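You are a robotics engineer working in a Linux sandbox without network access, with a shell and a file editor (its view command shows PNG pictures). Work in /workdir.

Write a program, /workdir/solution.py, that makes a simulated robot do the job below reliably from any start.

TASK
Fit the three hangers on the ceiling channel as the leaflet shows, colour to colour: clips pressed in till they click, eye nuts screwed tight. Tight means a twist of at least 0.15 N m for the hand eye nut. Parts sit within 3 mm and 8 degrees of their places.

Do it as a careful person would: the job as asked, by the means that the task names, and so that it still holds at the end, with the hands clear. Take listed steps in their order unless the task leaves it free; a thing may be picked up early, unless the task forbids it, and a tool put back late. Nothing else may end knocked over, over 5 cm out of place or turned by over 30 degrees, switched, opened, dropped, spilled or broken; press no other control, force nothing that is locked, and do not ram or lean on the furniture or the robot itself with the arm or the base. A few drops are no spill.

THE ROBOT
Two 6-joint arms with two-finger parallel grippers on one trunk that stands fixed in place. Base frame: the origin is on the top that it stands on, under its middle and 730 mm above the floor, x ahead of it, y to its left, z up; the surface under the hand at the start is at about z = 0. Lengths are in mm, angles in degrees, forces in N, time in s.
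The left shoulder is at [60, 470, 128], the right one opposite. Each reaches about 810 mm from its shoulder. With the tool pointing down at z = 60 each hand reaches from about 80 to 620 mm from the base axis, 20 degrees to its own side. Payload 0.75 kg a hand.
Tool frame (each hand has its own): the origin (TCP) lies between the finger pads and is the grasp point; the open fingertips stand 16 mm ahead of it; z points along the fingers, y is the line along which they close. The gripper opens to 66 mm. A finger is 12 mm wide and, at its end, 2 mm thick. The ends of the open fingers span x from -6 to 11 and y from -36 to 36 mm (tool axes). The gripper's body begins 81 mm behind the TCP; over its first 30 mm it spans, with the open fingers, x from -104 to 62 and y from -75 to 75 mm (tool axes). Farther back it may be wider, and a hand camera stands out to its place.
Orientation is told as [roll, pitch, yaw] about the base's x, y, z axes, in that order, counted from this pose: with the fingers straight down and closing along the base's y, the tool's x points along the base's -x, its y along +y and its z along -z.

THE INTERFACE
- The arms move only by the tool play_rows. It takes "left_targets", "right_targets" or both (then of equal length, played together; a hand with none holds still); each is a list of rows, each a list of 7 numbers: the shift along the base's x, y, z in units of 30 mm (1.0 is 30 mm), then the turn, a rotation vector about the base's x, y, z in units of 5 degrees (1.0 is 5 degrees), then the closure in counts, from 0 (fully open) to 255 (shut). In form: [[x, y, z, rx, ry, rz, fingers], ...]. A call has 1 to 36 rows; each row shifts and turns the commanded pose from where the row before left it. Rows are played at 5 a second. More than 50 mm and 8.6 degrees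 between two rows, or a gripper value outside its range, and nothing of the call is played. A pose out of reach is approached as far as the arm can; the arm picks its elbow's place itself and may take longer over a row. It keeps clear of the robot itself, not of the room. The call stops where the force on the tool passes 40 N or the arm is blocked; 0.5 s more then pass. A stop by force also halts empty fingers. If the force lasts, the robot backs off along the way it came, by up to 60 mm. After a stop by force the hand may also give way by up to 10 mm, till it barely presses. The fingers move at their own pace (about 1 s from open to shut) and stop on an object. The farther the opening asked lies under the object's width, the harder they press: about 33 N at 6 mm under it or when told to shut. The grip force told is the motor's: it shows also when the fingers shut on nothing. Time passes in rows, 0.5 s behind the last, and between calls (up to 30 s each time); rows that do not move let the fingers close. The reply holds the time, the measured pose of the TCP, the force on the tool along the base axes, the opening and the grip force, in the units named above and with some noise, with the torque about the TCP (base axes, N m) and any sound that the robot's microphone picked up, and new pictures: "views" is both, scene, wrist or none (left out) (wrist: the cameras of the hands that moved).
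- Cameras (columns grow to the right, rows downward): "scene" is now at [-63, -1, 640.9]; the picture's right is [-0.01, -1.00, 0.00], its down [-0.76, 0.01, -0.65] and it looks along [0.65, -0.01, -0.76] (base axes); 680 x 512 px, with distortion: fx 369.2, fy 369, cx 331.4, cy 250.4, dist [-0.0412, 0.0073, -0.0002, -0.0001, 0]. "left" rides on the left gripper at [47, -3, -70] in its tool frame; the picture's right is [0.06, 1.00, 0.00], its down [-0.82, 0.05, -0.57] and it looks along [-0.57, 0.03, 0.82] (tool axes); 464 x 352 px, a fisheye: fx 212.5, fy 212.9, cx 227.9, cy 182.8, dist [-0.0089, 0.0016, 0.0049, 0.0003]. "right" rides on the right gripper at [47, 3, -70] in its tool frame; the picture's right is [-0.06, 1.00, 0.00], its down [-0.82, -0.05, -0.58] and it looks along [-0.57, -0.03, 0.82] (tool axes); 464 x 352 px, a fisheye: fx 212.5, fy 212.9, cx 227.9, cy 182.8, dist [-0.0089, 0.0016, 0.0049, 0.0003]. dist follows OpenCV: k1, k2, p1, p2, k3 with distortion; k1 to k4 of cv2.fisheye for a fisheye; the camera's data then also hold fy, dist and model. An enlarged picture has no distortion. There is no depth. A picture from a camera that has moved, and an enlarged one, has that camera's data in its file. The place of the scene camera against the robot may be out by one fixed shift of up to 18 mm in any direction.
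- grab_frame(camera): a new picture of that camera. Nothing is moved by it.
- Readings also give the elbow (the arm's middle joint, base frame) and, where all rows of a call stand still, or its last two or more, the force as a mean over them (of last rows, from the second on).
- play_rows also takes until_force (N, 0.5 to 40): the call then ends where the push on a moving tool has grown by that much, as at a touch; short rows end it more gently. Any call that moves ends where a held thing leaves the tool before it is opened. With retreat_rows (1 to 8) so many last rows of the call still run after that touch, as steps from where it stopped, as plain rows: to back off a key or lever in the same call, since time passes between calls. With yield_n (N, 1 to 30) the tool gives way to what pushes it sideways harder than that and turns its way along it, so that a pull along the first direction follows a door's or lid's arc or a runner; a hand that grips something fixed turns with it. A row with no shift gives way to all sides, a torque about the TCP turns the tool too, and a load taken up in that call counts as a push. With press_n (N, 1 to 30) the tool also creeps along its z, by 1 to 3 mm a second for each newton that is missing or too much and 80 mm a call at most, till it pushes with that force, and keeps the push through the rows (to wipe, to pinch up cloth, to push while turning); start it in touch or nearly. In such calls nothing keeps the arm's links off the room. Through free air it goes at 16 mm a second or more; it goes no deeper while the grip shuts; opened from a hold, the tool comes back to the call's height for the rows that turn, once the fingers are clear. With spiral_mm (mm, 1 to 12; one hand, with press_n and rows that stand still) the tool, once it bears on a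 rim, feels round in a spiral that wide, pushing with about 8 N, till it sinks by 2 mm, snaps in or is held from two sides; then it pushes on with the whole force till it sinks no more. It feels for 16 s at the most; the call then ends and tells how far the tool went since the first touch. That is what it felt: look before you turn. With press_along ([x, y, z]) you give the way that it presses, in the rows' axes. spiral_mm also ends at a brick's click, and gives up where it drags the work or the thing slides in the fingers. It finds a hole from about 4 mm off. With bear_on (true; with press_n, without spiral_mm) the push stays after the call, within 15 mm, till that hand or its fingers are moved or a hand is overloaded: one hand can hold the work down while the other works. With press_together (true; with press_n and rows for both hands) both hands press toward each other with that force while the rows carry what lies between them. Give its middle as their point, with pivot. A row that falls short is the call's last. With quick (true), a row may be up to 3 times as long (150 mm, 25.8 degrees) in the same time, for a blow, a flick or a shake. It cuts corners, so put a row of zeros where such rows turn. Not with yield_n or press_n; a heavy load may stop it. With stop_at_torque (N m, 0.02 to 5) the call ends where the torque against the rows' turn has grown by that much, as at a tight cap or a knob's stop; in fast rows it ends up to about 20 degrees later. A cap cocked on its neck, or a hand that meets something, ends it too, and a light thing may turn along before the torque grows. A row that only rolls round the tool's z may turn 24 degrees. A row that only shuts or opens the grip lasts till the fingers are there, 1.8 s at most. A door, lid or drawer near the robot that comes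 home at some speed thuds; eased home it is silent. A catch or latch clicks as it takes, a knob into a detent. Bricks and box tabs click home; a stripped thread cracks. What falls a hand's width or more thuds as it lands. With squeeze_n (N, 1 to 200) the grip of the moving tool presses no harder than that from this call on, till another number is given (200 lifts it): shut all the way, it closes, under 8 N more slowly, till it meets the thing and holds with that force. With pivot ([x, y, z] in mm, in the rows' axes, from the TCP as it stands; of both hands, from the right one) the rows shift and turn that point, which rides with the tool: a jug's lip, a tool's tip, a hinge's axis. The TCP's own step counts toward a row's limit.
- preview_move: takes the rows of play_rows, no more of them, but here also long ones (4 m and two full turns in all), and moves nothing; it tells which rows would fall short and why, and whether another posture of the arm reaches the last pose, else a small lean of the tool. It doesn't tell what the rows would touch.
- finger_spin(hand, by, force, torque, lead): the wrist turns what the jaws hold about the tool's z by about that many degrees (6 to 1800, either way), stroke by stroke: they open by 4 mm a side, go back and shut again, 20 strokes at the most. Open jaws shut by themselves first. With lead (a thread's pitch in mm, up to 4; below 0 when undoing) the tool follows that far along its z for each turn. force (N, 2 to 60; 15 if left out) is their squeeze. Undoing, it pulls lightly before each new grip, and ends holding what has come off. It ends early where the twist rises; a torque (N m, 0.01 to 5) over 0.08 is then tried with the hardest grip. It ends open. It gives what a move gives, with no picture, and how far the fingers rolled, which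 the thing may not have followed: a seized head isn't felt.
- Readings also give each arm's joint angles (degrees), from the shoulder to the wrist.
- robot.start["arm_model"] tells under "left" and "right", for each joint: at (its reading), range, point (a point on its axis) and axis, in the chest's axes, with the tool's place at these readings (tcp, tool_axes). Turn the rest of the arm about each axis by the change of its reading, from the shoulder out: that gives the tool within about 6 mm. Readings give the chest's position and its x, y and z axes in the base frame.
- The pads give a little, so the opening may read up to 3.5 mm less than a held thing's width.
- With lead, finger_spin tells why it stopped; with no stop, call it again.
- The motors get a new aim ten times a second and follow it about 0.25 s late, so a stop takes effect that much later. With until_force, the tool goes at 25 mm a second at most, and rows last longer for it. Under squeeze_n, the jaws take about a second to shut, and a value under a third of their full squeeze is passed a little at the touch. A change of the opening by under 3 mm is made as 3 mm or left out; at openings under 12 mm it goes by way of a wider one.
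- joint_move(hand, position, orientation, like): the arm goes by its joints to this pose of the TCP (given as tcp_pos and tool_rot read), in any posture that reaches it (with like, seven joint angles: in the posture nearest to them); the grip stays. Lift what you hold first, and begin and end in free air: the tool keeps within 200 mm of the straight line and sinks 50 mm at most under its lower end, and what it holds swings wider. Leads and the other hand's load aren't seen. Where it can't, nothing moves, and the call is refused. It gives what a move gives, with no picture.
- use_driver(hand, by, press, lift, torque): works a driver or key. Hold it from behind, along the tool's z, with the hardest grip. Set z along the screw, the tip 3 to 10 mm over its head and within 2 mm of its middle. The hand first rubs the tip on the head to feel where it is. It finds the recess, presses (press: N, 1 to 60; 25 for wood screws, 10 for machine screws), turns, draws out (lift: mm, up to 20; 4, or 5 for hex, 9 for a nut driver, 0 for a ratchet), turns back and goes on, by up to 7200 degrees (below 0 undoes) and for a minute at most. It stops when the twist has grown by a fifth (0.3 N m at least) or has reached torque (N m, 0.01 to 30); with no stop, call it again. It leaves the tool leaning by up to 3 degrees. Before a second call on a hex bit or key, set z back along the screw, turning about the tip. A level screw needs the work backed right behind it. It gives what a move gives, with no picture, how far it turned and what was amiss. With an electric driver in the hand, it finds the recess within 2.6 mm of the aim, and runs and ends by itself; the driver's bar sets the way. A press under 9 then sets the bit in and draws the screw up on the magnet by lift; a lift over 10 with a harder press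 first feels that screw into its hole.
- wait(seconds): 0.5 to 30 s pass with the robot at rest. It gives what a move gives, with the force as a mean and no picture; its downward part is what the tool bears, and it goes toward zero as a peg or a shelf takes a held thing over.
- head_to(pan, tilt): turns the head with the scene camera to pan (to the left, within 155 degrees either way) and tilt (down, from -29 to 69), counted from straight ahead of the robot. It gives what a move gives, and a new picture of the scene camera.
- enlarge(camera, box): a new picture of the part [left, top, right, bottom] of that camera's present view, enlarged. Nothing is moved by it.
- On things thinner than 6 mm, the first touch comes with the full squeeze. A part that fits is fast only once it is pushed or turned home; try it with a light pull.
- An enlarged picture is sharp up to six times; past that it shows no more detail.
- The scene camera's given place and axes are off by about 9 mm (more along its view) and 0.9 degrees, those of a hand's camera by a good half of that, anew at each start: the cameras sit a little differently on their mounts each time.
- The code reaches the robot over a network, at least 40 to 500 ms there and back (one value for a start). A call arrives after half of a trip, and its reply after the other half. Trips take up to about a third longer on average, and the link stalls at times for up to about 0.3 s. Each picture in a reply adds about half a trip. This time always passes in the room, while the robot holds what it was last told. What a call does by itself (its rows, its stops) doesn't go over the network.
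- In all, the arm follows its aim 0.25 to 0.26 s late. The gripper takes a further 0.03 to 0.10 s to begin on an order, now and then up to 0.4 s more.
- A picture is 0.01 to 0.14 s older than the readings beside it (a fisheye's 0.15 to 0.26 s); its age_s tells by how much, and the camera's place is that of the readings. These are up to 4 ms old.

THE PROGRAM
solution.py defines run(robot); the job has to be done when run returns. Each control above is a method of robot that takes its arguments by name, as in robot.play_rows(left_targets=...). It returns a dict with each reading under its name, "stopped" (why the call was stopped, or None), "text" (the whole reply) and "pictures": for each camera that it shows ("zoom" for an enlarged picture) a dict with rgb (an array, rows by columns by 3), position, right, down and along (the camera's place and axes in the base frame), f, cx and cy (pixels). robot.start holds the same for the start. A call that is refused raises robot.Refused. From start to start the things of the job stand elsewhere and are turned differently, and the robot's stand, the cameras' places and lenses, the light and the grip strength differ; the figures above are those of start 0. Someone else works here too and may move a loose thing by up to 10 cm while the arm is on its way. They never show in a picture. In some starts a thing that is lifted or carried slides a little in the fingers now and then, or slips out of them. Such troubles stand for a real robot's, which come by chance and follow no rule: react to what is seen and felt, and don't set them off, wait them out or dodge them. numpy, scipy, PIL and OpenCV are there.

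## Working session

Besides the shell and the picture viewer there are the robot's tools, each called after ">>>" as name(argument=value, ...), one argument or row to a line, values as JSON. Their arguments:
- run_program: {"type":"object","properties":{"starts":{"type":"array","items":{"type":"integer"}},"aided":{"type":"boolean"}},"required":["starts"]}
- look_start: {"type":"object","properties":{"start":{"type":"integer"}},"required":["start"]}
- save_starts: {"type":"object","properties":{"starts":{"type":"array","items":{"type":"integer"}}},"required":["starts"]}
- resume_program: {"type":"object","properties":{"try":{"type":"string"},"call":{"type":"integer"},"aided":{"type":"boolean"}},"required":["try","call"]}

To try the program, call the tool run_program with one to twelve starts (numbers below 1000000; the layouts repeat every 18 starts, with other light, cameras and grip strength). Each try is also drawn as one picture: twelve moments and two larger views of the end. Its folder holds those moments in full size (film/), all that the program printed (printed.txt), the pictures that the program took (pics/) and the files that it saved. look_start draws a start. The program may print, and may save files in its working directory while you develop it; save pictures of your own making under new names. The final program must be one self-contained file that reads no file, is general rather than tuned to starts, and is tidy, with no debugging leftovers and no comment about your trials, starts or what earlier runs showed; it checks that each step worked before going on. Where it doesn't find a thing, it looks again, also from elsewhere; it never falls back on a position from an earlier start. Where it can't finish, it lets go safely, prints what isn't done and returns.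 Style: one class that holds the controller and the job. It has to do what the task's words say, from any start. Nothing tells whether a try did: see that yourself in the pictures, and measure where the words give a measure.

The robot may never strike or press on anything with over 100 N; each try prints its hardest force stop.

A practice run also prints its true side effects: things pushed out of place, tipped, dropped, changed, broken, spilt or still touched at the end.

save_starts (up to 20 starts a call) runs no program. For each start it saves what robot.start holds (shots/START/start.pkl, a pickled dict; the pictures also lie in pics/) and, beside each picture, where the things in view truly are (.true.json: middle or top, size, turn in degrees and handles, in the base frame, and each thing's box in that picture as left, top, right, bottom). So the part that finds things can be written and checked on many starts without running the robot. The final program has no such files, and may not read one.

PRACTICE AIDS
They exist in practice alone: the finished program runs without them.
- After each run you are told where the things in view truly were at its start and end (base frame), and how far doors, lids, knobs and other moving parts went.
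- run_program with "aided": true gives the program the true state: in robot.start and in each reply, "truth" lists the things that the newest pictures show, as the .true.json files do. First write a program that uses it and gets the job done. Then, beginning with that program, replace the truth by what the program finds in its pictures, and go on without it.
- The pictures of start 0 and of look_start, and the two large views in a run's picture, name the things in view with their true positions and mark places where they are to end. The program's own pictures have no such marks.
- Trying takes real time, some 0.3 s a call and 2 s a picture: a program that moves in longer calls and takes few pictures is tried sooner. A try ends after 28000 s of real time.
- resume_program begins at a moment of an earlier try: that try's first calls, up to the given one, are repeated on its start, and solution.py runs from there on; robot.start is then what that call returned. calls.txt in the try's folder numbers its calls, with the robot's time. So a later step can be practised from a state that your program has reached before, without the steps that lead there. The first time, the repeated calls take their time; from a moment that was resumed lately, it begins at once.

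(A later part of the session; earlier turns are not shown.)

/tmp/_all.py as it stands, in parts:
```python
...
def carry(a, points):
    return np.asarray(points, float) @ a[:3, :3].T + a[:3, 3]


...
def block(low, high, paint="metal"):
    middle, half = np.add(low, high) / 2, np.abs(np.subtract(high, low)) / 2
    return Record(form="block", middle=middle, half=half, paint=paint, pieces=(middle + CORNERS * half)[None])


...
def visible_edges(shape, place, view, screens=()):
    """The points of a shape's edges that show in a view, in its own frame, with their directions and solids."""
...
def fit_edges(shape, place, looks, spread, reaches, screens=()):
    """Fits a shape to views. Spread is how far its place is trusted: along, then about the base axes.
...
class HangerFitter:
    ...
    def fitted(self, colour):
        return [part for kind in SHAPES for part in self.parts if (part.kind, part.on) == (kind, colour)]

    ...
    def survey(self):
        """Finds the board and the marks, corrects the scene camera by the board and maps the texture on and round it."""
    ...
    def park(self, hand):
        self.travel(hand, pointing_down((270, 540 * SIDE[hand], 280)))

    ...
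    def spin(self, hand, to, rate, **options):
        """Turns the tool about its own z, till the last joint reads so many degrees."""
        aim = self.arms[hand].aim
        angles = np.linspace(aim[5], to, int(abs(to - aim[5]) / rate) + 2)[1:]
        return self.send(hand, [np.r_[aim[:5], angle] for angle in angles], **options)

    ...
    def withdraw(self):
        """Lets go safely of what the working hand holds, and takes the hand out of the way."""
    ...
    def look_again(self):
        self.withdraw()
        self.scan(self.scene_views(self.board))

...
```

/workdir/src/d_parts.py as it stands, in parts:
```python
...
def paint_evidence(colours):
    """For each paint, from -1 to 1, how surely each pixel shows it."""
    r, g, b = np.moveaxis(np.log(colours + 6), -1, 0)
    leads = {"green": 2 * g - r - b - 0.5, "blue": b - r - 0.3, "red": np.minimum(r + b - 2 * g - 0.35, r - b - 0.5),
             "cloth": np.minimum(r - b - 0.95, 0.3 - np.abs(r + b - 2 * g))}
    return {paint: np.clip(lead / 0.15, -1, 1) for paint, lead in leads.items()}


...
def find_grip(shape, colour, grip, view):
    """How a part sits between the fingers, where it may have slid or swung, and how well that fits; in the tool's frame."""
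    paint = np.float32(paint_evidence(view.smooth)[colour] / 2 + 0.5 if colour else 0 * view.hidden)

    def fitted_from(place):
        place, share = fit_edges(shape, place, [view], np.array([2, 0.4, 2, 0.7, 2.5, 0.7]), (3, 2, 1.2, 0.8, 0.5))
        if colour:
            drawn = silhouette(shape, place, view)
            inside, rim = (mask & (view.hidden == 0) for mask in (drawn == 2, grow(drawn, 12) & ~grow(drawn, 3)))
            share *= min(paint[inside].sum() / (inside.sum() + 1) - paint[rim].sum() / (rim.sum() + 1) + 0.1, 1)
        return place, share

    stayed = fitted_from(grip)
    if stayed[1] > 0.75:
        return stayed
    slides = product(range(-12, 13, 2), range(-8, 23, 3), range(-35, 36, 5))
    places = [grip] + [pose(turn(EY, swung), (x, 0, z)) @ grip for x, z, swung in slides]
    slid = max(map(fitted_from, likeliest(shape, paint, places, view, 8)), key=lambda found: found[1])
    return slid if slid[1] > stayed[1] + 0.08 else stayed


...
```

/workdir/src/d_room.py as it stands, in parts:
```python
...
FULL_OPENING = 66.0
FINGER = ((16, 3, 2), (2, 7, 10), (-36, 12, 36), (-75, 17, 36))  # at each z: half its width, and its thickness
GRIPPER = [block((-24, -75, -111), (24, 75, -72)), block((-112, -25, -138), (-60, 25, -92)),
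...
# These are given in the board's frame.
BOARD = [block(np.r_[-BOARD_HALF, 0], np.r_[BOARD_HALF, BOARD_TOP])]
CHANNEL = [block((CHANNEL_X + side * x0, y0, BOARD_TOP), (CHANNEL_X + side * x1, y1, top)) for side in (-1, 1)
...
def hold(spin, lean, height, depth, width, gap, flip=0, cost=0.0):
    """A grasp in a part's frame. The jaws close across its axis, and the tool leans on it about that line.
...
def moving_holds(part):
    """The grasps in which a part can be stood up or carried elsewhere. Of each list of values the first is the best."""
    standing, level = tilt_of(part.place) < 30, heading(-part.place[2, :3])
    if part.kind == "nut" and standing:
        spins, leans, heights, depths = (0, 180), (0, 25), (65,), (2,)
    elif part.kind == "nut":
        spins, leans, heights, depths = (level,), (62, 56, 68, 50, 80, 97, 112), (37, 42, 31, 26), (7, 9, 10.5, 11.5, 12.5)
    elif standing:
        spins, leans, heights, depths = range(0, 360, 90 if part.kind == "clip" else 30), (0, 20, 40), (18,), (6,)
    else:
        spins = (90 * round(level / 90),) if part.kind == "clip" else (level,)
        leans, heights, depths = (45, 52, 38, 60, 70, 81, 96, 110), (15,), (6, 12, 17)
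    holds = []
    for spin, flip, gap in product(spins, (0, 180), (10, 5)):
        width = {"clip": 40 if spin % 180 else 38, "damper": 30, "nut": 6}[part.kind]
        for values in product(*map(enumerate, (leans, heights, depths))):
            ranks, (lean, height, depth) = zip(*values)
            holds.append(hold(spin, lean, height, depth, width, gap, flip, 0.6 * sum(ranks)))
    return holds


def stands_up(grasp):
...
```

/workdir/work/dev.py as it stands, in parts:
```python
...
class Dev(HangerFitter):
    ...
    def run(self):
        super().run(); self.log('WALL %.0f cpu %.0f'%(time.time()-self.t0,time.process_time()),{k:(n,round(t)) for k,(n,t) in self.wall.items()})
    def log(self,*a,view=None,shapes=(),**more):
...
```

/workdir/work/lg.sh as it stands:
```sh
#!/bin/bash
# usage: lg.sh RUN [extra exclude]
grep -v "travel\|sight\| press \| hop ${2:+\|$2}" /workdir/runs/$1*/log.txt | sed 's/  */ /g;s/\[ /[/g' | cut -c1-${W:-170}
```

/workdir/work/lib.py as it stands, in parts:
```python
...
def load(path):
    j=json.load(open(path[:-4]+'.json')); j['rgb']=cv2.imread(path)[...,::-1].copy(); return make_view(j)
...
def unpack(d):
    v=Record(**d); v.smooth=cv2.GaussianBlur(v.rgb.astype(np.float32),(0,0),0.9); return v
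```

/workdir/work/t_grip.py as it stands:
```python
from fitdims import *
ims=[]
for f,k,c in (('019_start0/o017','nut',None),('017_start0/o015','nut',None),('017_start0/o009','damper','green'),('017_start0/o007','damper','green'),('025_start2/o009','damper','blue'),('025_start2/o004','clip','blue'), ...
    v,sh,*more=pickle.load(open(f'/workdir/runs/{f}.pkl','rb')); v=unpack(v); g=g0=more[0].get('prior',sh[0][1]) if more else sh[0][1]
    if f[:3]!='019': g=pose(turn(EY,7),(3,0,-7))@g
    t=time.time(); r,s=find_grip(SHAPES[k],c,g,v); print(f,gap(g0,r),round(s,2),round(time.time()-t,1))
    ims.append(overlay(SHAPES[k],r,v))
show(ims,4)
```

View /workdir/work/a.png

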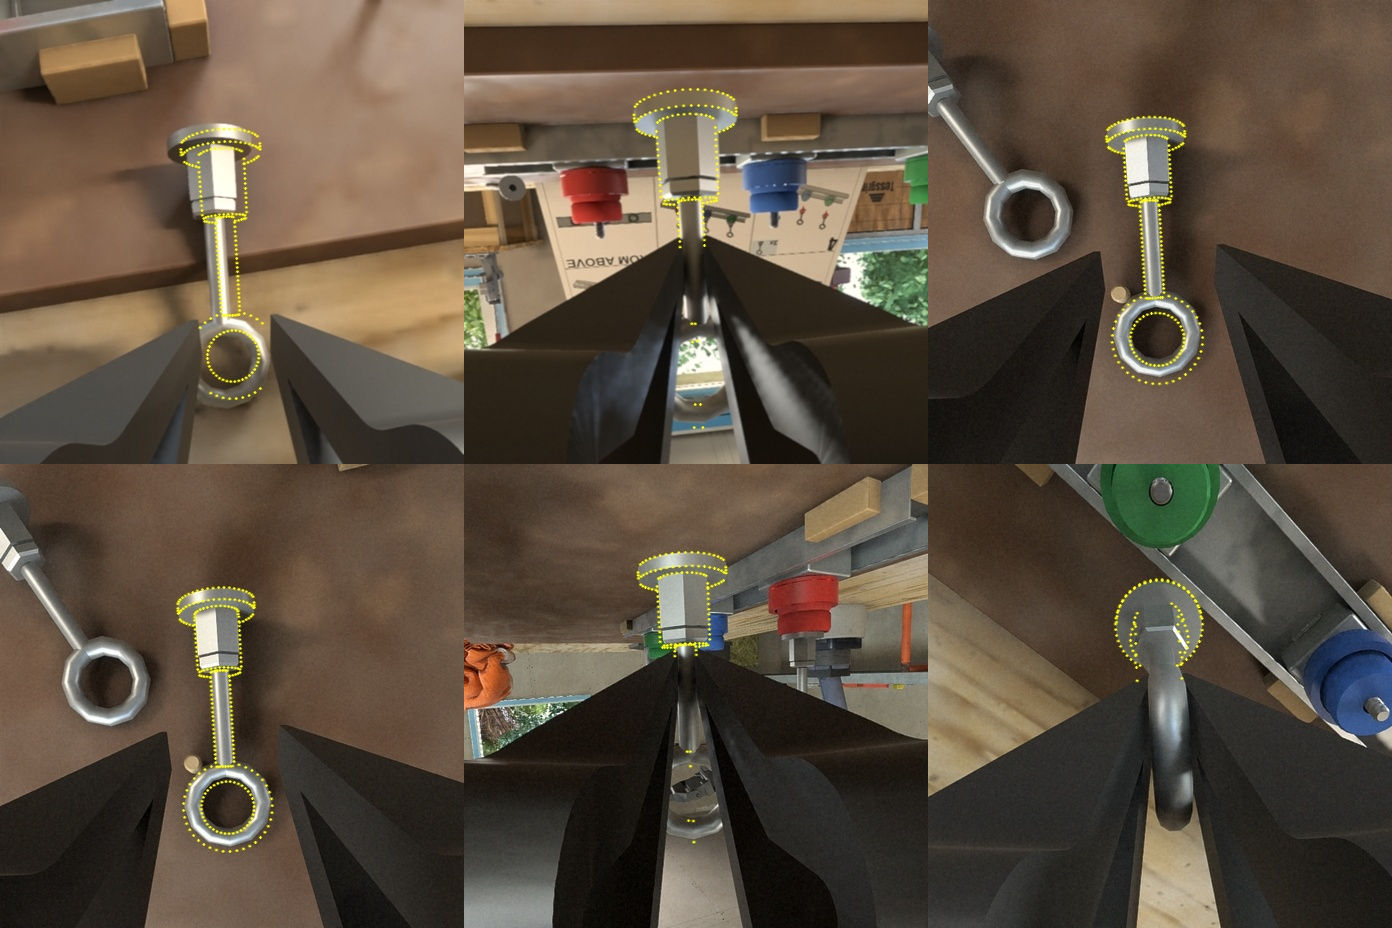

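```bash
cd /workdir; cat > work/t_gn.py <<'E'
import sys; sys.path.insert(0,'/workdir/work'); from fitdims import *
for f in sorted(glob.glob('/workdir/runs/02[89]_*/o*.pkl')):
    v,sh,more=pickle.load(open(f,'rb'))
    if more.get('kind')!='nut' or '028_start1' in f and int(f[-7:-4])>50: continue
    v=unpack(v); pr=more['prior']; shape=SHAPES['nut']
    if abs(pr[2,2])<0.99: continue
    p0,s0=fit_edges(shape,pr,[v],np.array([2,0.4,2,0.7,2.5,0.7]),(3,2,1.2,0.8,0.5))
    g=sh[0][1]
    print(f[14:-4],'stay %.2f'%s0,len(visible_edges(shape,p0,v)[0]),gap(pr,p0).round(1),'| logged',len(visible_edges(shape,g,v)[0]),gap(pr,g).round(1))
E
python3 work/t_gn.py
```

```text
028_start1/o038 stay 0.70 141 [ 0.6  0.7 -0.3 -0.4  0.7  0.2] | logged 141 [ 0.6  0.7 -0.3 -0.4  0.7  0.2]
028_start1/o040 stay 0.28 144 [ 1.2 -0.4 -0.1  0.3  1.2 -0. ] | logged 144 [ 1.2 -0.4 -0.1  0.3  1.2 -0. ]
028_start1/o042 stay 0.68 134 [ 0.2 -0.1 -1.1  0.2  0.1 -0. ] | logged 134 [ 0.2 -0.1 -1.1  0.2  0.1 -0. ]
028_start1/o045 stay 0.73 129 [-1.9  0.5 -0.5 -0.4 -0.4 -0.1] | logged 129 [-1.9  0.5 -0.5 -0.4 -0.4 -0.1]
028_start1/o048 stay 0.70 140 [ 0.  -0.1 -0.7  0.3  1.1 -0. ] | logged 140 [ 0.  -0.1 -0.7  0.3  1.1 -0. ]
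028_start2/o035 stay 0.59 148 [ 0.5  0.1 -0.3  0.3  0.3 -0. ] | logged 110 [ 0.3  0.1 -0.5 -0.3 -9.9 -0.2]
028_start2/o037 stay 0.57 148 [ 0.3  1.  -1.1 -0.5  0.6  0. ] | logged 148 [ 0.3  1.  -1.1 -0.5  0.6  0. ]
028_start2/o045 stay 0.63 149 [ 0.5 -1.4 -0.   1.8  0.2  0.1] | logged 149 [ 0.5 -1.4 -0.   1.8  0.2  0.1]
028_start2/o050 stay 0.58 144 [ 0.1  1.2  0.1 -0.9  0.1  0.1] | logged 144 [ 0.1  1.2  0.1 -0.9  0.1  0.1]
029_start3/o032 stay 0.54 139 [ 0.4 -0.1 -0.1 -0.1  0.5  0. ] | logged 101 [ 0.4 -0.1 -0.3 -0.1 -9.3 -0.1]
029_start3/o034 stay 0.62 138 [ 0.4  0.2 -1.4 -0.1  0.9 -0. ] | logged 104 [ 0.2  0.2 -1.3  0.  -9.4  0. ]
029_start3/o036 stay 0.68 140 [-1.2  2.  -0.9 -1.7 -0.3 -0. ] | logged 140 [-1.2  2.  -0.9 -1.7 -0.3 -0. ]
029_start3/o043 stay 0.57 135 [-0.1  0.2  0.5 -0.   0.3  0. ] | logged 104 [-0.5  0.2  1.5 -0.2 -9.6 -0. ]
029_start3/o045 stay 0.62 134 [ 0.6 -0.1 -1.5  0.4  0.6  0.1] | logged 103 [ 0.4 -0.1 -1.5  0.2 -9.6 -0. ]
029_start3/o047 stay 0.61 140 [-1.1  1.2 -0.5 -0.9  0.1  0. ] | logged 140 [-1.1  1.2 -0.5 -0.9  0.1  0. ]
029_start3/o052 stay 0.66 132 [-0.   0.4  0.2 -0.  -0.1  0.1] | logged 101 [-0.2  0.4  0.2 -0.4 -9.4 -0.1]
029_start3/o054 stay 0.64 134 [ 0.1  1.4 -1.  -1.1  0.3  0.1] | logged 134 [ 0.1  1.4 -1.  -1.1  0.3  0.1]
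029_start4/o036 stay 0.64 139 [ 0.5 -0.3 -0.9  0.5  0.3  0.1] | logged 139 [ 0.5 -0.3 -0.9  0.5  0.3  0.1]
029_start4/o041 stay 0.59 145 [-0.4  0.6  0.4 -0.6  0.1  0. ] | logged 105 [ -0.8   0.6   1.2  -0.4 -10.5   0. ]
029_start4/o043 stay 0.57 143 [ 0.4 -0.3 -1.1  0.1  0.6 -0. ] | logged 143 [ 0.4 -0.3 -1.1  0.1  0.6 -0. ]
029_start4/o050 stay 0.59 137 [ 0.7  0.3  0.  -0.   0.3  0.1] | logged 103 [ 0.5  0.3  0.4 -0.4 -9.8 -0.1]
029_start4/o052 stay 0.60 148 [-0.3 -0.  -1.   0.1  0.2 -0. ] | logged 106 [ -0.7   0.   -0.   -0.1 -10.5  -0.1]
029_start4/o054 stay 0.56 143 [ 0.1  0.5 -1.  -0.4  0.4  0. ] | logged 106 [ -0.    0.5  -1.1  -0.3 -10.   -0.1]
029_start4/o056 stay 0.57 150 [ 0.   1.4 -1.4 -1.3  0.4  0. ] | logged 150 [ 0.   1.4 -1.4 -1.3  0.4  0. ]
029_start5/o031 stay 0.58 156 [-0.1 -0.2 -0.6  0.3  0.1 -0. ] | logged 156 [-0.1 -0.2 -0.6  0.3  0.1 -0. ]
029_start5/o038 stay 0.67 143 [-0.  -0.2 -0.4  0.7 -0.6  0.1] | logged 114 [ -0.2  -0.2  -0.4   0.3 -10.2   0. ]
029_start5/o040 stay 0.60 161 [ 0.1  1.7 -0.9 -1.5  0.2  0. ] | logged 161 [ 0.1  1.7 -0.9 -1.5  0.2  0. ]
029_start5/o047 stay 0.66 148 [0.4 0.2 0.1 0.2 0.4 0.1] | logged 148 [0.4 0.2 0.1 0.2 0.4 0.1]
029_start6/o041 stay 0.64 145 [1.7 0.1 1.3 0.4 1.9 0.3] | logged 145 [1.7 0.1 1.3 0.4 1.9 0.3]
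029_start6/o046 stay 0.69 132 [-0.2  1.7 -0.6 -1.5  0.2  0. ] | logged 132 [-0.2  1.7 -0.6 -1.5  0.2  0. ]
029_start6/o055 stay 0.77 136 [ 0.3  0.7  0.4 -0.6  0.5  0.1] | logged 136 [ 0.3  0.7  0.4 -0.6  0.5  0.1]
```

```bash
cd /workdir; for s in 6; do echo start $s; work/lg.sh 029_start$s "twist\|undo\|torque grew\|tight\|height\|attempt\|hanger" | awk '/DONE damper/{n++} n>=3' | sed 's/^ *//' | awk '{$2=""; print}' | cut -c1-135; done; grep -h "inspect" runs/02[89]*/log.txt | awk '{for(i=1;i<=NF;i++) if($i=="fit") print $4, $(i+1)}' | sort | awk '{a[$1]=a[$1]" "$2} END{for(k in a) print k, a[k]}' | cut -c1-200
```

```text
start 6
361  DONE damper red @870
370  scan nut None [335. -373.] 99 0.60; nut None [163. -138.] 99 0.59; nut None [439. -350.] 96 0.50; @895
370  plan nut green stage 1 right 2.4 4.9 [91. 11. 127. -47. 53. -58.] [109. 20. 127. -58. 75. 146.] [122. -152. 0.]
376  inspect nut [2.65 -1.65 -7.76] tilt 111.0 fit 0.55 edges 0.71 o030
376  plan nut green stage 1 right 28.5 5.7 [99. 19. 130. -63. 63. 142.] [105. 14. 130. -75. 55. -46.] [120. -82. 0.]
382  inspect nut [-0.23 0.4 1.45] tilt 112.6 fit 0.51 edges 0.67 o031
382  plan nut green stage 1 right 6.5 6.3 [100. 20. 130. -64. 64. 143.] [104. 14. 131. -76. 55. -46.] [120. -82. 0.]
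389  closed 4.3 33.4 [-1.12 -0.95 -2.16 -0.64 0.28 0.06]
394  grip nut [1.68 0.01 0.37 0.69 1.55 -0.19] 0.64 o032
395  STOPPED stopped in row 5 (right hand): the held thing left the tool; the commanded pose is now the measured one [-0.7, 0.2, -0.1] 
395  SETBACK nut green the nut has slipped out of the fingers
405  scan nut None [335. -373.] 99 0.61; nut None [166. -63.] 88 0.58; nut None [439. -350.] 96 0.50; @998
405  plan nut blue stage 1 right 4.1 4.7 [76. 8. 127. 11. 24. 159.] [111. 23. 130. -64. 76. 150.] [122. -152. 0.]
405  plan nut blue stage 2 right 7.3 8.2 [83. 14. 119. -31. 37. -102.] [80. 33. 86. -2. 84. -9.] [121. -43. 12.]
411  inspect nut [-2.65 0.67 6.53] tilt 90.1 fit 0.47 edges 0.48 o033
411  plan nut blue stage 1 right 2.3 4.3 [70. 26. 99. 17. 72. 34.] [111. 22. 132. -65. 76. 151.] [122. -152. 0.]
411  plan nut blue stage 2 right 7.0 6.9 [83. 14. 118. -28. 38. -105.] [90. 11. 123. -29. 39. -96.] [85. -102. 12.]
422  closed 4.3 33.0 [0.7 0.26 -6.63 -0.11 1.31 0.49]
426  grip nut [-2.35 0.25 -0.36 0.01 4.5 0.3 ] 0.85 o034
431  set down [-0.25 -2.77 -0.14 -0.58 -0.01 0.04]
433  plan nut blue stage 1 right 2.2 4.3 [70. 26. 99. 17. 72. 34.] [111. 22. 132. -66. 75. 151.] [122. -152. 0.]
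439  inspect nut [0.79 -0.3 -6.4 ] tilt 96.7 fit 0.69 edges 0.87 o035
439  plan nut blue stage 1 right 26.6 6.1 [65. 37. 86. 25. 90. -151.] [107. 17. 126. -53. 73. -40.] [122. -152. 0.]
445  inspect nut [-1.11 -0.89 1.58] tilt 96.9 fit 0.60 edges 0.74 o036
445  plan nut blue stage 1 right 5.9 6.5 [65. 37. 87. 25. 90. -151.] [107. 16. 127. -53. 72. -40.] [122. -152. 0.]
452  closed 4.5 32.6 [-0.21 -0.28 -2.68 -0.42 -0.39 -0.12]
454  STOPPED stopped in row 31 (right hand): the held thing left the tool; the commanded pose is now the measured one [0.1, 0.0, 0.5] [
454  SETBACK nut blue the nut has slipped out of the fingers
463  scan nut None [199. -266.] 94 0.66; nut None [335. -373.] 99 0.59; nut None [439. -350.] 96 0.51; @1146
463  plan nut red stage 1 right 2.7 4.8 [32. 7. 130. 25. 68. 30.] [15. 26. 111. 64. 75. -138.] [347. -182. 15.]
468  inspect nut [0.3 0.36 0.28] tilt 93.6 fit 0.53 edges 0.54 o037
468  plan nut red stage 1 right 4.2 4.6 [33. 7. 130. 25. 68. 30.] [15. 26. 111. 65. 75. -138.] [347. -182. 15.]
475  closed 4.5 33.3 [-0.79 -0.11 0.06 -0.32 -0.03 -0.06]
480  grip nut [-3.33 0.15 1.93 0.02 -1.51 -0.03] 0.82 o038
484  set down [-1.92 -0.72 1.38 -0. 0.35 -0.1 ]
486  plan nut red stage 0 right 1.1 2.7 [42. 14. 101. 2. 65. 11.] [51. -1. 110. 1. 70. -160.] [262. -188. 65.]
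491  inspect nut [-1.41 -1.34 0.38] tilt 0.0 fit 0.65 edges 0.73 o039
491  plan nut red stage 0 right 2.0 2.9 [42. 13. 101. 1. 65. 13.] [51. -1. 110. 1. 70. -160.] [262. -188. 65.]
498  closed 5.2 32.8 [0.31 1.11 0.2 0.28 0.09 0.06]
499  STOPPED stopped in row 7 (right hand): the held thing left the tool; the commanded pose is now the measured one [0.4, -0.4, -2.1] 
499  SETBACK nut red the nut has slipped out of the fingers
508  scan nut None [335. -373.] 99 0.59; nut None [335. -192.] 0 0.58; nut None [439. -350.] 96 0.51; @1251
508  plan nut green stage 0 right 0.7 3.5 [42. 11. 105. 1. 63. 18.] [66. 38. 51. 1. 90. -160.] [258. 31. 65.]
513  inspect nut [-0.44 0.29 0.72] tilt 0.6 fit 0.63 edges 0.71 o040
513  plan nut green stage 0 right 1.7 3.3 [42. 11. 105. 1. 63. 18.] [66. 38. 51. 1. 90. -160.] [258. 31. 65.]
522  closed 5.1 32.7 [-0.8 -0.93 -0.64 -0.23 0.21 -0.1 ]
527  grip nut [1.68 0.09 1.33 0.36 1.86 0.32] 0.64 o041
634  DONE nut green @1690
634  plan nut blue stage 1 right 1.3 2.6 [27. 22. 109. -16. 82. -24.] [48. 30. 104. -34. 98. 149.] [322. -322. 15.]
640  inspect nut [-0.23 1.07 0.39] tilt 96.2 fit 0.60 edges 0.71 o043
640  plan nut blue stage 1 right 3.1 4.1 [28. 23. 108. -17. 84. -25.] [47. 27. 106. -31. 94. 148.] [322. -322. 15.]
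647  closed 4.5 33.4 [-0.88 -0.18 -0.37 0.42 0.53 -0.16]
652  grip nut [-0.16 0.45 -0.12 -0.16 -0.29 0.23] 0.74 o044
657  set down [-1.64 -0.47 0.62 -0.16 0.31 -0.17]
659  plan nut blue stage 0 right 1.1 3.7 [25. -4. 124. 1. 59. 25.] [59. 16. 87. 2. 76. -160.] [259. -79. 65.]
664  inspect nut [-0.99 0.72 1.04] tilt 0.3 fit 0.64 edges 0.76 o045
664  plan nut blue stage 0 right 2.0 3.2 [26. -4. 124. 1. 59. 26.] [59. 16. 87. 2. 76. -160.] [259. -79. 65.]
672  closed 5.2 33.2 [0.59 0.72 0.53 0.32 -0.03 0.42]
677  grip nut [-0.22 1.71 -0.61 -1.47 0.18 0. ] 0.69 o046
785  DONE nut blue @2174
785  plan nut red stage 1 right 1.8 3.7 [2. 32. 89. 27. 83. 37.] [50. 37. 90. -53. 88. 130.] [433. -249. 15.]
791  inspect nut [-0.27 1.26 0.39] tilt 97.0 fit 0.53 edges 0.58 o048
791  plan nut red stage 1 right 3.1 3.9 [0. 36. 86. 30. 89. 36.] [7. 27. 105. 52. 81. -138.] [377. -251. 15.]
798  closed 4.5 33.2 [0.42 0.59 -0.86 -0.7 0.16 0.18]
803  grip nut [-0.36 0.25 -0.72 -0. -0.89 0.01] 0.83 o049
807  set down [-1.31 0.13 1.29 0.18 0.22 -0.04]
809  plan nut red stage 0 right 1.0 2.7 [31. 10. 106. 2. 63. 0.] [51. -1. 110. 1. 70. -160.] [262. -188. 65.]
814  inspect nut [-1.22 -0.62 1. ] tilt 0.1 fit 0.59 edges 0.61 o050
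814  plan nut red stage 0 right 1.7 2.8 [31. 10. 106. 1. 63. 0.] [51. -1. 110. 1. 70. -160.] [262. -188. 65.]
821  closed 5.1 33.1 [-0.26 0.12 0.29 0.04 0.06 0.02]
823  STOPPED stopped in row 6 (right hand): the held thing left the tool; the commanded pose is now the measured one [-0.6, -0.5, -2.0]
823  SETBACK nut red the nut has slipped out of the fingers
831  scan nut None [317. -270.] 91 0.45; @2271
831  plan nut red stage 1 right 6.9 4.2 [37. -4. 141. -13. 20. -157.] [4. 33. 103. 59. 89. -143.] [377. -251. 15.]
837  inspect nut [-1.48 0.97 2.43] tilt 92.7 fit 0.51 edges 0.56 o051
837  plan nut red stage 1 right 8.7 4.5 [37. -5. 142. -13. 19. -158.] [14. 19. 132. 94. 61. -150.] [347. -182. 15.]
844  closed 4.5 33.1 [-0.28 -0.33 0.64 0.08 -0.07 0.2 ]
848  grip nut [1.62 0.46 -1.27 -0.08 -0.3 0.2 ] 0.76 o052
852  set down [-1.4 0.05 1.65 0.18 0.33 -0.28]
854  plan nut red stage 0 right 0.6 2.8 [41. 14. 101. 2. 65. -139.] [51. -1. 110. 1. 70. -160.] [262. -188. 65.]
859  inspect nut [-1.82 -0.65 -0.4 ] tilt 0.1 fit 0.65 edges 0.72 o053
859  plan nut red stage 0 right 4.8 2.3 [42. 13. 101. 1. 65. -108.] [51. -1. 110. 1. 70. -160.] [262. -188. 65.]
864  inspect nut [0.32 -0.2 0.98] tilt 0.4 fit 0.69 edges 0.74 o054
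864  plan nut red stage 0 right 1.7 2.4 [42. 13. 101. 2. 64. -108.] [51. -1. 110. 1. 70. -160.] [262. -188. 65.]
871  closed 5.0 32.9 [0.09 -0.56 -0.05 -0.08 0.02 -0.11]
875  grip nut [0.3 0.7 0.4 -0.58 0.46 0.13] 0.77 o055
980  DONE nut red @2732
982  WALL 2736 cpu 161 {'joint_move': (9, 8), 'play_rows': (810, 2418), 'head_to': (1, 2), 'enlarge': (104, 91), 'grab_frame': (58, 43)
clip  0.00 0.54 0.55 0.57 0.58 0.60 0.60 0.61 0.62 0.63 0.63 0.64 0.64 0.65 0.67 0.67 0.67 0.68 0.68 0.69 0.73 0.73 0.73 0.73 0.77 0.77 0.77 0.77 0.77 0.77 0.78 0.78 0.78 0.79 0.79 0.80 0.80 0.80 0.81
nut  0.40 0.41 0.47 0.50 0.51 0.51 0.51 0.52 0.52 0.52 0.53 0.53 0.55 0.56 0.56 0.56 0.56 0.57 0.57 0.57 0.57 0.57 0.58 0.58 0.58 0.59 0.59 0.59 0.59 0.59 0.59 0.59 0.59 0.59 0.59 0.60 0.60 0.61 0.61 
damper  0.67 0.68 0.68 0.68 0.68 0.68 0.68 0.68 0.69 0.69 0.71 0.71 0.72 0.72 0.72 0.72 0.73 0.75 0.76 0.76 0.77 0.78 0.79 0.80 0.80
```

```bash
cd /workdir; cat work/t_plan.py; ls shots | tr '\n' ' '; ls work/*.pkl; sed -n 1,30p work/t_find.py
```

```text
import sys; sys.path.insert(0,'/workdir/work'); from lib import *
class Fake: pass
def setup(s):
    st=pickle.load(open(f'/workdir/shots/{s}/start.pkl','rb')); r=Fake(); r.start=st; f=HangerFitter(r)
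    T=json.load(open(sorted(glob.glob(f'/workdir/shots/{s}/pics/*scene*.true.json'))[0]))['things']
    B=f.board=pose(position=(347.5,-43 if s in(11,15) else -93,0))
    f.floor.append(obstacle(BOARD,B,0.4)); f.fixtures+=[obstacle(CHANNEL,B),obstacle(PEGS,B,1),obstacle(LEAFLET,find_leaflet(f.scene,B),4)]
    f.cloth=[obstacle([block((120,452,0),(343,652,60))],B)]
    f.seats={c:B@pose(turn(EZ,90),(-70,y,15)) for c,y in zip(COLOURS,(110,0,-110))}
    n={'clip':0,'damper':0}
    for t in T:
        k=t['name'].split()[-1]
        if k in SHAPES:
            up=t['tilt']<30
            pl=resting(k,(t['tilt'],0 if up else 90),t['yaw']+(90 if up else 0),np.array(t['centre']))
            if k=='nut' and not up: pl=resting(k,(t['tilt'],90),t['yaw']+0,np.array(t['centre']))
            c=None
            if k in n: c=COLOURS[n[k]]; n[k]+=1
            f.parts.append(Record(kind=k,colour=c,on=None,place=pl))
    return f
if __name__=='__main__':
  for s in map(int,sys.argv[1:]):
    f=setup(s); print('== start',s,carry(inverse(f.board),find_leaflet(f.scene,f.board)[:3,3])); lines=[]; f.log=lambda *a: lines.append(a)
    for k in SHAPES:
        for c,p in zip(COLOURS,[p for p in f.parts if p.kind==k]):
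            t0=time.time(); out=[]
            for i in range(4):
                pl=f.plan(p,c)
                if pl is None: out.append('FAIL'); p.place=f.target(k,c); p.on=c; break
                a=lines[-1]; out.append(f"{a[4]}{a[5][0]}[{a[6]}]({a[9][0]:.0f},{a[9][1]:.0f})"); p.place=pl.goal
                if pl.final: p.on=c; break
            print('  ',k,c,' '.join(out),'%.1fs'%(time.time()-t0))
0 1 10 11 12 13 14 15 16 17 2 3 4 5 6 7 8 9 work/loc0.pkl
work/loc11.pkl
work/loc13.pkl
from fitdims import *
ims=[]
for f in sys.argv[1:]:
    D=pickle.load(open(f,'rb')); V=[unpack(v) for v in D['tiles']]; B=D['board']; t0=time.time()
    S=find_seats(V,B)
    screens=[(CHANNEL+CHOCKS,B,None)]+[(SEAT[:1],p,c) for c,p in S.items()]+[([rod(105,0,150)],pose(position=SHOULDER[h]*[1,1,0]),None) for h in HANDS]
    P=find_parts(V,B,[(k,c) for k in ('clip','damper') for c in COLOURS]+[('nut',None)]*3,screens)
    C=find_clutter(V,B,screens+[(SHAPES[p.kind],p.place,p.colour) for p in P])
    T=[t for t in D['truth']]
    ov=close_up(V,carry(B,(-20,0,30)),560); ov.rgb=ov.smooth.astype(np.uint8); im=ov.rgb.copy(); out=[]
    for sh,pl in C+[(CHOCKS,B),(LEAFLET,B@LEAFLET_FOOT)]: 
        for c in cv2.findContours(silhouette(sh,pl,ov),0,1)[0]: cv2.polylines(im,[c],True,(0,255,0))
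    for p in P:
        pl=p.place
        overlay(SHAPES[p.kind],pl,ov,im)
        m=carry(pl,middle_of(SHAPES[p.kind])); tt=min(T,key=lambda t:norm(t['centre']-m))
        out.append((p,m,np.array(tt['centre']),tilt_of(pl),tt))
    bt=np.array([347.5,-93 if 'start11' not in f else -43,0])
    out=[(p,carry(inverse(B),m)-(c-bt),tl,tt) for p,m,c,tl,tt in out]
    print(f,len(P),'time %.1f'%(time.time()-t0),np.array([p.fit for p in P]),[carry(inverse(B),p[:3,3])[:2].round(1).tolist() for p in S.values()])
    print('   pegs',[carry(inverse(B),p[:3,3])[:2].round().tolist() for s,p in C if s[0].form=='rod'])
    for p,d,tl,tt in out:
        if norm(d)>3 or abs(tl-tt['tilt'])>6 or p.kind not in tt['name']: print('  ',p.kind,p.colour,'%.2f fit %.2f'%(p.share,p.fit),d,round(tl),tt['tilt'],tt['name'])
    ims.append(cv2.resize(im[320:800],None,fx=.7,fy=.7,interpolation=cv2.INTER_AREA))
show(ims[:4],2)
```

```bash
cd /workdir; cp -r src work/src_old2; python3 - <<'E'
p='src/d_parts.py'; s=open(p).read()
s=s.replace('''    paint = np.float32(paint_evidence(view.smooth)[colour] / 2 + 0.5 if colour else 0 * view.hidden)

''','''    paint = np.float32(paint_evidence(view.smooth)[colour] / 2 + 0.5 if colour else 0 * view.hidden)
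    expected = len(visible_edges(shape, grip, view)[0])

''')
s=s.replace('''(3, 2, 1.2, 0.8, 0.5))
        if colour:
''','''(3, 2, 1.2, 0.8, 0.5))
        share *= min(len(visible_edges(shape, place, view)[0]) / (expected + 1), 1)
        if colour:
''')
open(p,'w').write(s)
p='src/d_room.py'; s=open(p).read()
s=s.replace("FINGER = ((16, 3, 2), (2, 7, 10)","FINGER = ((16, 4.5, 2), (2, 7, 10)")
s=s.replace("BOARD = [block(np.r_[-BOARD_HALF, 0], np.r_[BOARD_HALF, BOARD_TOP])]","BOARD = [block(np.r_[-BOARD_HALF - 3, 0], np.r_[BOARD_HALF + 3, BOARD_TOP])]")
s=s.replace("(37, 42, 31, 26), (7, 9, 10.5, 11.5, 12.5)","(37, 42, 33, 30), (7, 9, 10.5, 11.5, 12.5)")
s=s.replace('''            holds.append(hold(spin, lean, height, depth, width, gap, flip, 0.6 * sum(ranks)))
''','''            holds.append(hold(spin, lean, height, depth, width, gap, flip, 0.6 * sum(ranks)))
    if part.kind == "nut":
        holds = [each for each in holds if carry(each.tool, [(-6, 0, 16), (6, 0, 16)])[:, 2].min() > 23]
''')
open(p,'w').write(s)
E
(python3 work/t_plan.py 0 1 2 3 4 5 6 7 8 > /tmp/p1.txt &  python3 work/t_plan.py 9 10 11 12 13 14 15 16 17 > /tmp/p2.txt; wait); cat /tmp/p1.txt /tmp/p2.txt | awk '/==/{s=$3} /FAIL| 2[rl]\[/{print s,$0}'; python3 work/t_grip.py 2>&1 | tail -9
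```

```text
0    nut blue 2r[4.1 6.7](394,-175) 1r[7.0 4.9](362,-128) 0r[0.5 3.3](278,-93) 0.7s
2    nut green 2r[4.1 7.1](401,-196) 1r[4.8 5.4](362,-128) 0r[0.5 3.5](278,17) 1.0s
3    nut green 2r[4.5 6.0](124,-95) 1r[2.0 4.4](110,-23) 0r[0.8 3.5](278,17) 1.2s
4    nut green 2r[5.6 7.9](158,-167) 1r[8.2 4.9](110,-163) 0r[0.7 3.5](278,17) 1.1s
4    nut blue 2r[5.3 7.2](344,-300) 1r[2.1 4.2](362,-198) 0r[0.4 3.3](278,-93) 0.9s
4    nut red 2r[4.5 5.7](457,-267) 1r[4.1 4.0](390,-233) 0r[0.4 3.1](278,-203) 1.3s
6    nut red 2r[4.1 5.8](361,-296) 1r[3.8 4.7](362,-198) 0r[0.4 3.1](278,-203) 1.0s
9    nut green 2r[7.7 10.3](166,-206) 1r[4.7 5.0](138,-163) 0r[0.7 3.4](278,17) 2.0s
9    nut red 2r[4.3 6.1](372,-303) 1r[1.8 3.6](362,-198) 0r[0.5 3.2](278,-203) 2.4s
11    clip red 2l[3.6 7.7](352,19) 1r[1.0 2.5](362,-113) 0r[0.8 0.5](278,-153) 0.5s
13    nut green 2r[5.0 6.6](119,-127) 1r[1.7 4.8](110,-23) 0r[0.6 3.4](278,17) 2.0s
14    clip red 2l[3.1 6.5](360,-87) 1l[1.6 4.1](362,-23) 0r[0.7 0.6](278,-203) 0.5s
14    nut blue 2r[4.0 6.1](323,-208) 1r[6.2 5.5](390,-163) 0r[0.4 3.3](278,-93) 2.4s
15    nut green 2r[3.7 5.4](152,63) 1l[2.5 4.4](110,-8) 0l[0.8 3.2](278,67) 0.9s
16    clip blue 2l[2.9 7.0](143,-51) 1r[2.0 4.0](110,12) 0r[0.9 0.8](278,-93) 0.6s
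17    nut green 2r[4.0 5.2](329,-176) 1r[3.1 5.4](362,-128) 0r[0.5 3.4](278,17) 1.1s
019_start0/o017 [ 6.86 -0.14 14.17  0.07  4.58 -0.02] 0.69 0.5
017_start0/o015 [ 0.18 -0.13 -1.87  0.12 -0.65 -0.28] 0.85 0.5
017_start0/o009 [-0.38  0.13  0.71 -0.03  0.05 -0.  ] 0.79 0.5
017_start0/o007 [-0.03  0.03  0.03 -0.04  0.05  0.01] 0.71 0.5
025_start2/o009 [-2.28  0.44 -2.73  0.37 -0.48  0.  ] 0.68 0.5
025_start2/o004 [-0.26  0.56  0.78  0.07 -0.3   0.32] 0.89 0.7
025_start2/o002 [ 0.62  0.36 -0.68  0.22  0.32  0.02] 0.63 0.6
025_start2/o014 [-0.78 -0.08 -0.11  0.45 -0.61  0.16] 0.55 0.5
```

```bash
cd /workdir; sed -i "s/self.log('WALL %.0f cpu %.0f'%(time.time()-self.t0,time.process_time())/self.log('WALL %.0f cpu %.0f rss %d'%(time.time()-self.t0,time.process_time(),__import__('resource').getrusage(0).ru_maxrss\/1024)/" work/dev.py; cat > solution.py <<'E'
import sys,os; sys.path.insert(0,'/workdir/work')
from dev import *
class X(Dev):
    def log(self,*a,**k):
        super().log(*a,**k)
        if a[0]=='tight':
            h=k['hand']; arm=self.arms[h]; a0=arm.aim[5]; out=[]
            for d in list(range(-6,-121,-6))+list(range(-114,1,6)):
                r=self.spin(h,a0+d,3); out.append('%d:%.2f'%(d,r[h+'_moment'][2]))
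            super().log('undo',*out)
    def run(self):
        for h in HANDS: self.park(h)
        self.survey(); self.look_again()
        for colour in ('red','blue'):
          for kind in ('clip','nut'):
            for _ in range(4):
                try: self.fit(kind,colour); break
                except Setback as e:
                    print(e); self.look_again()
                    if any(p.kind==kind for p in self.fitted(colour)): break
        self.withdraw()
def run(robot):
    (X if os.getcwd().endswith(('start2','start5')) else Dev)(robot).run()
E
```

```text
(no output)
```

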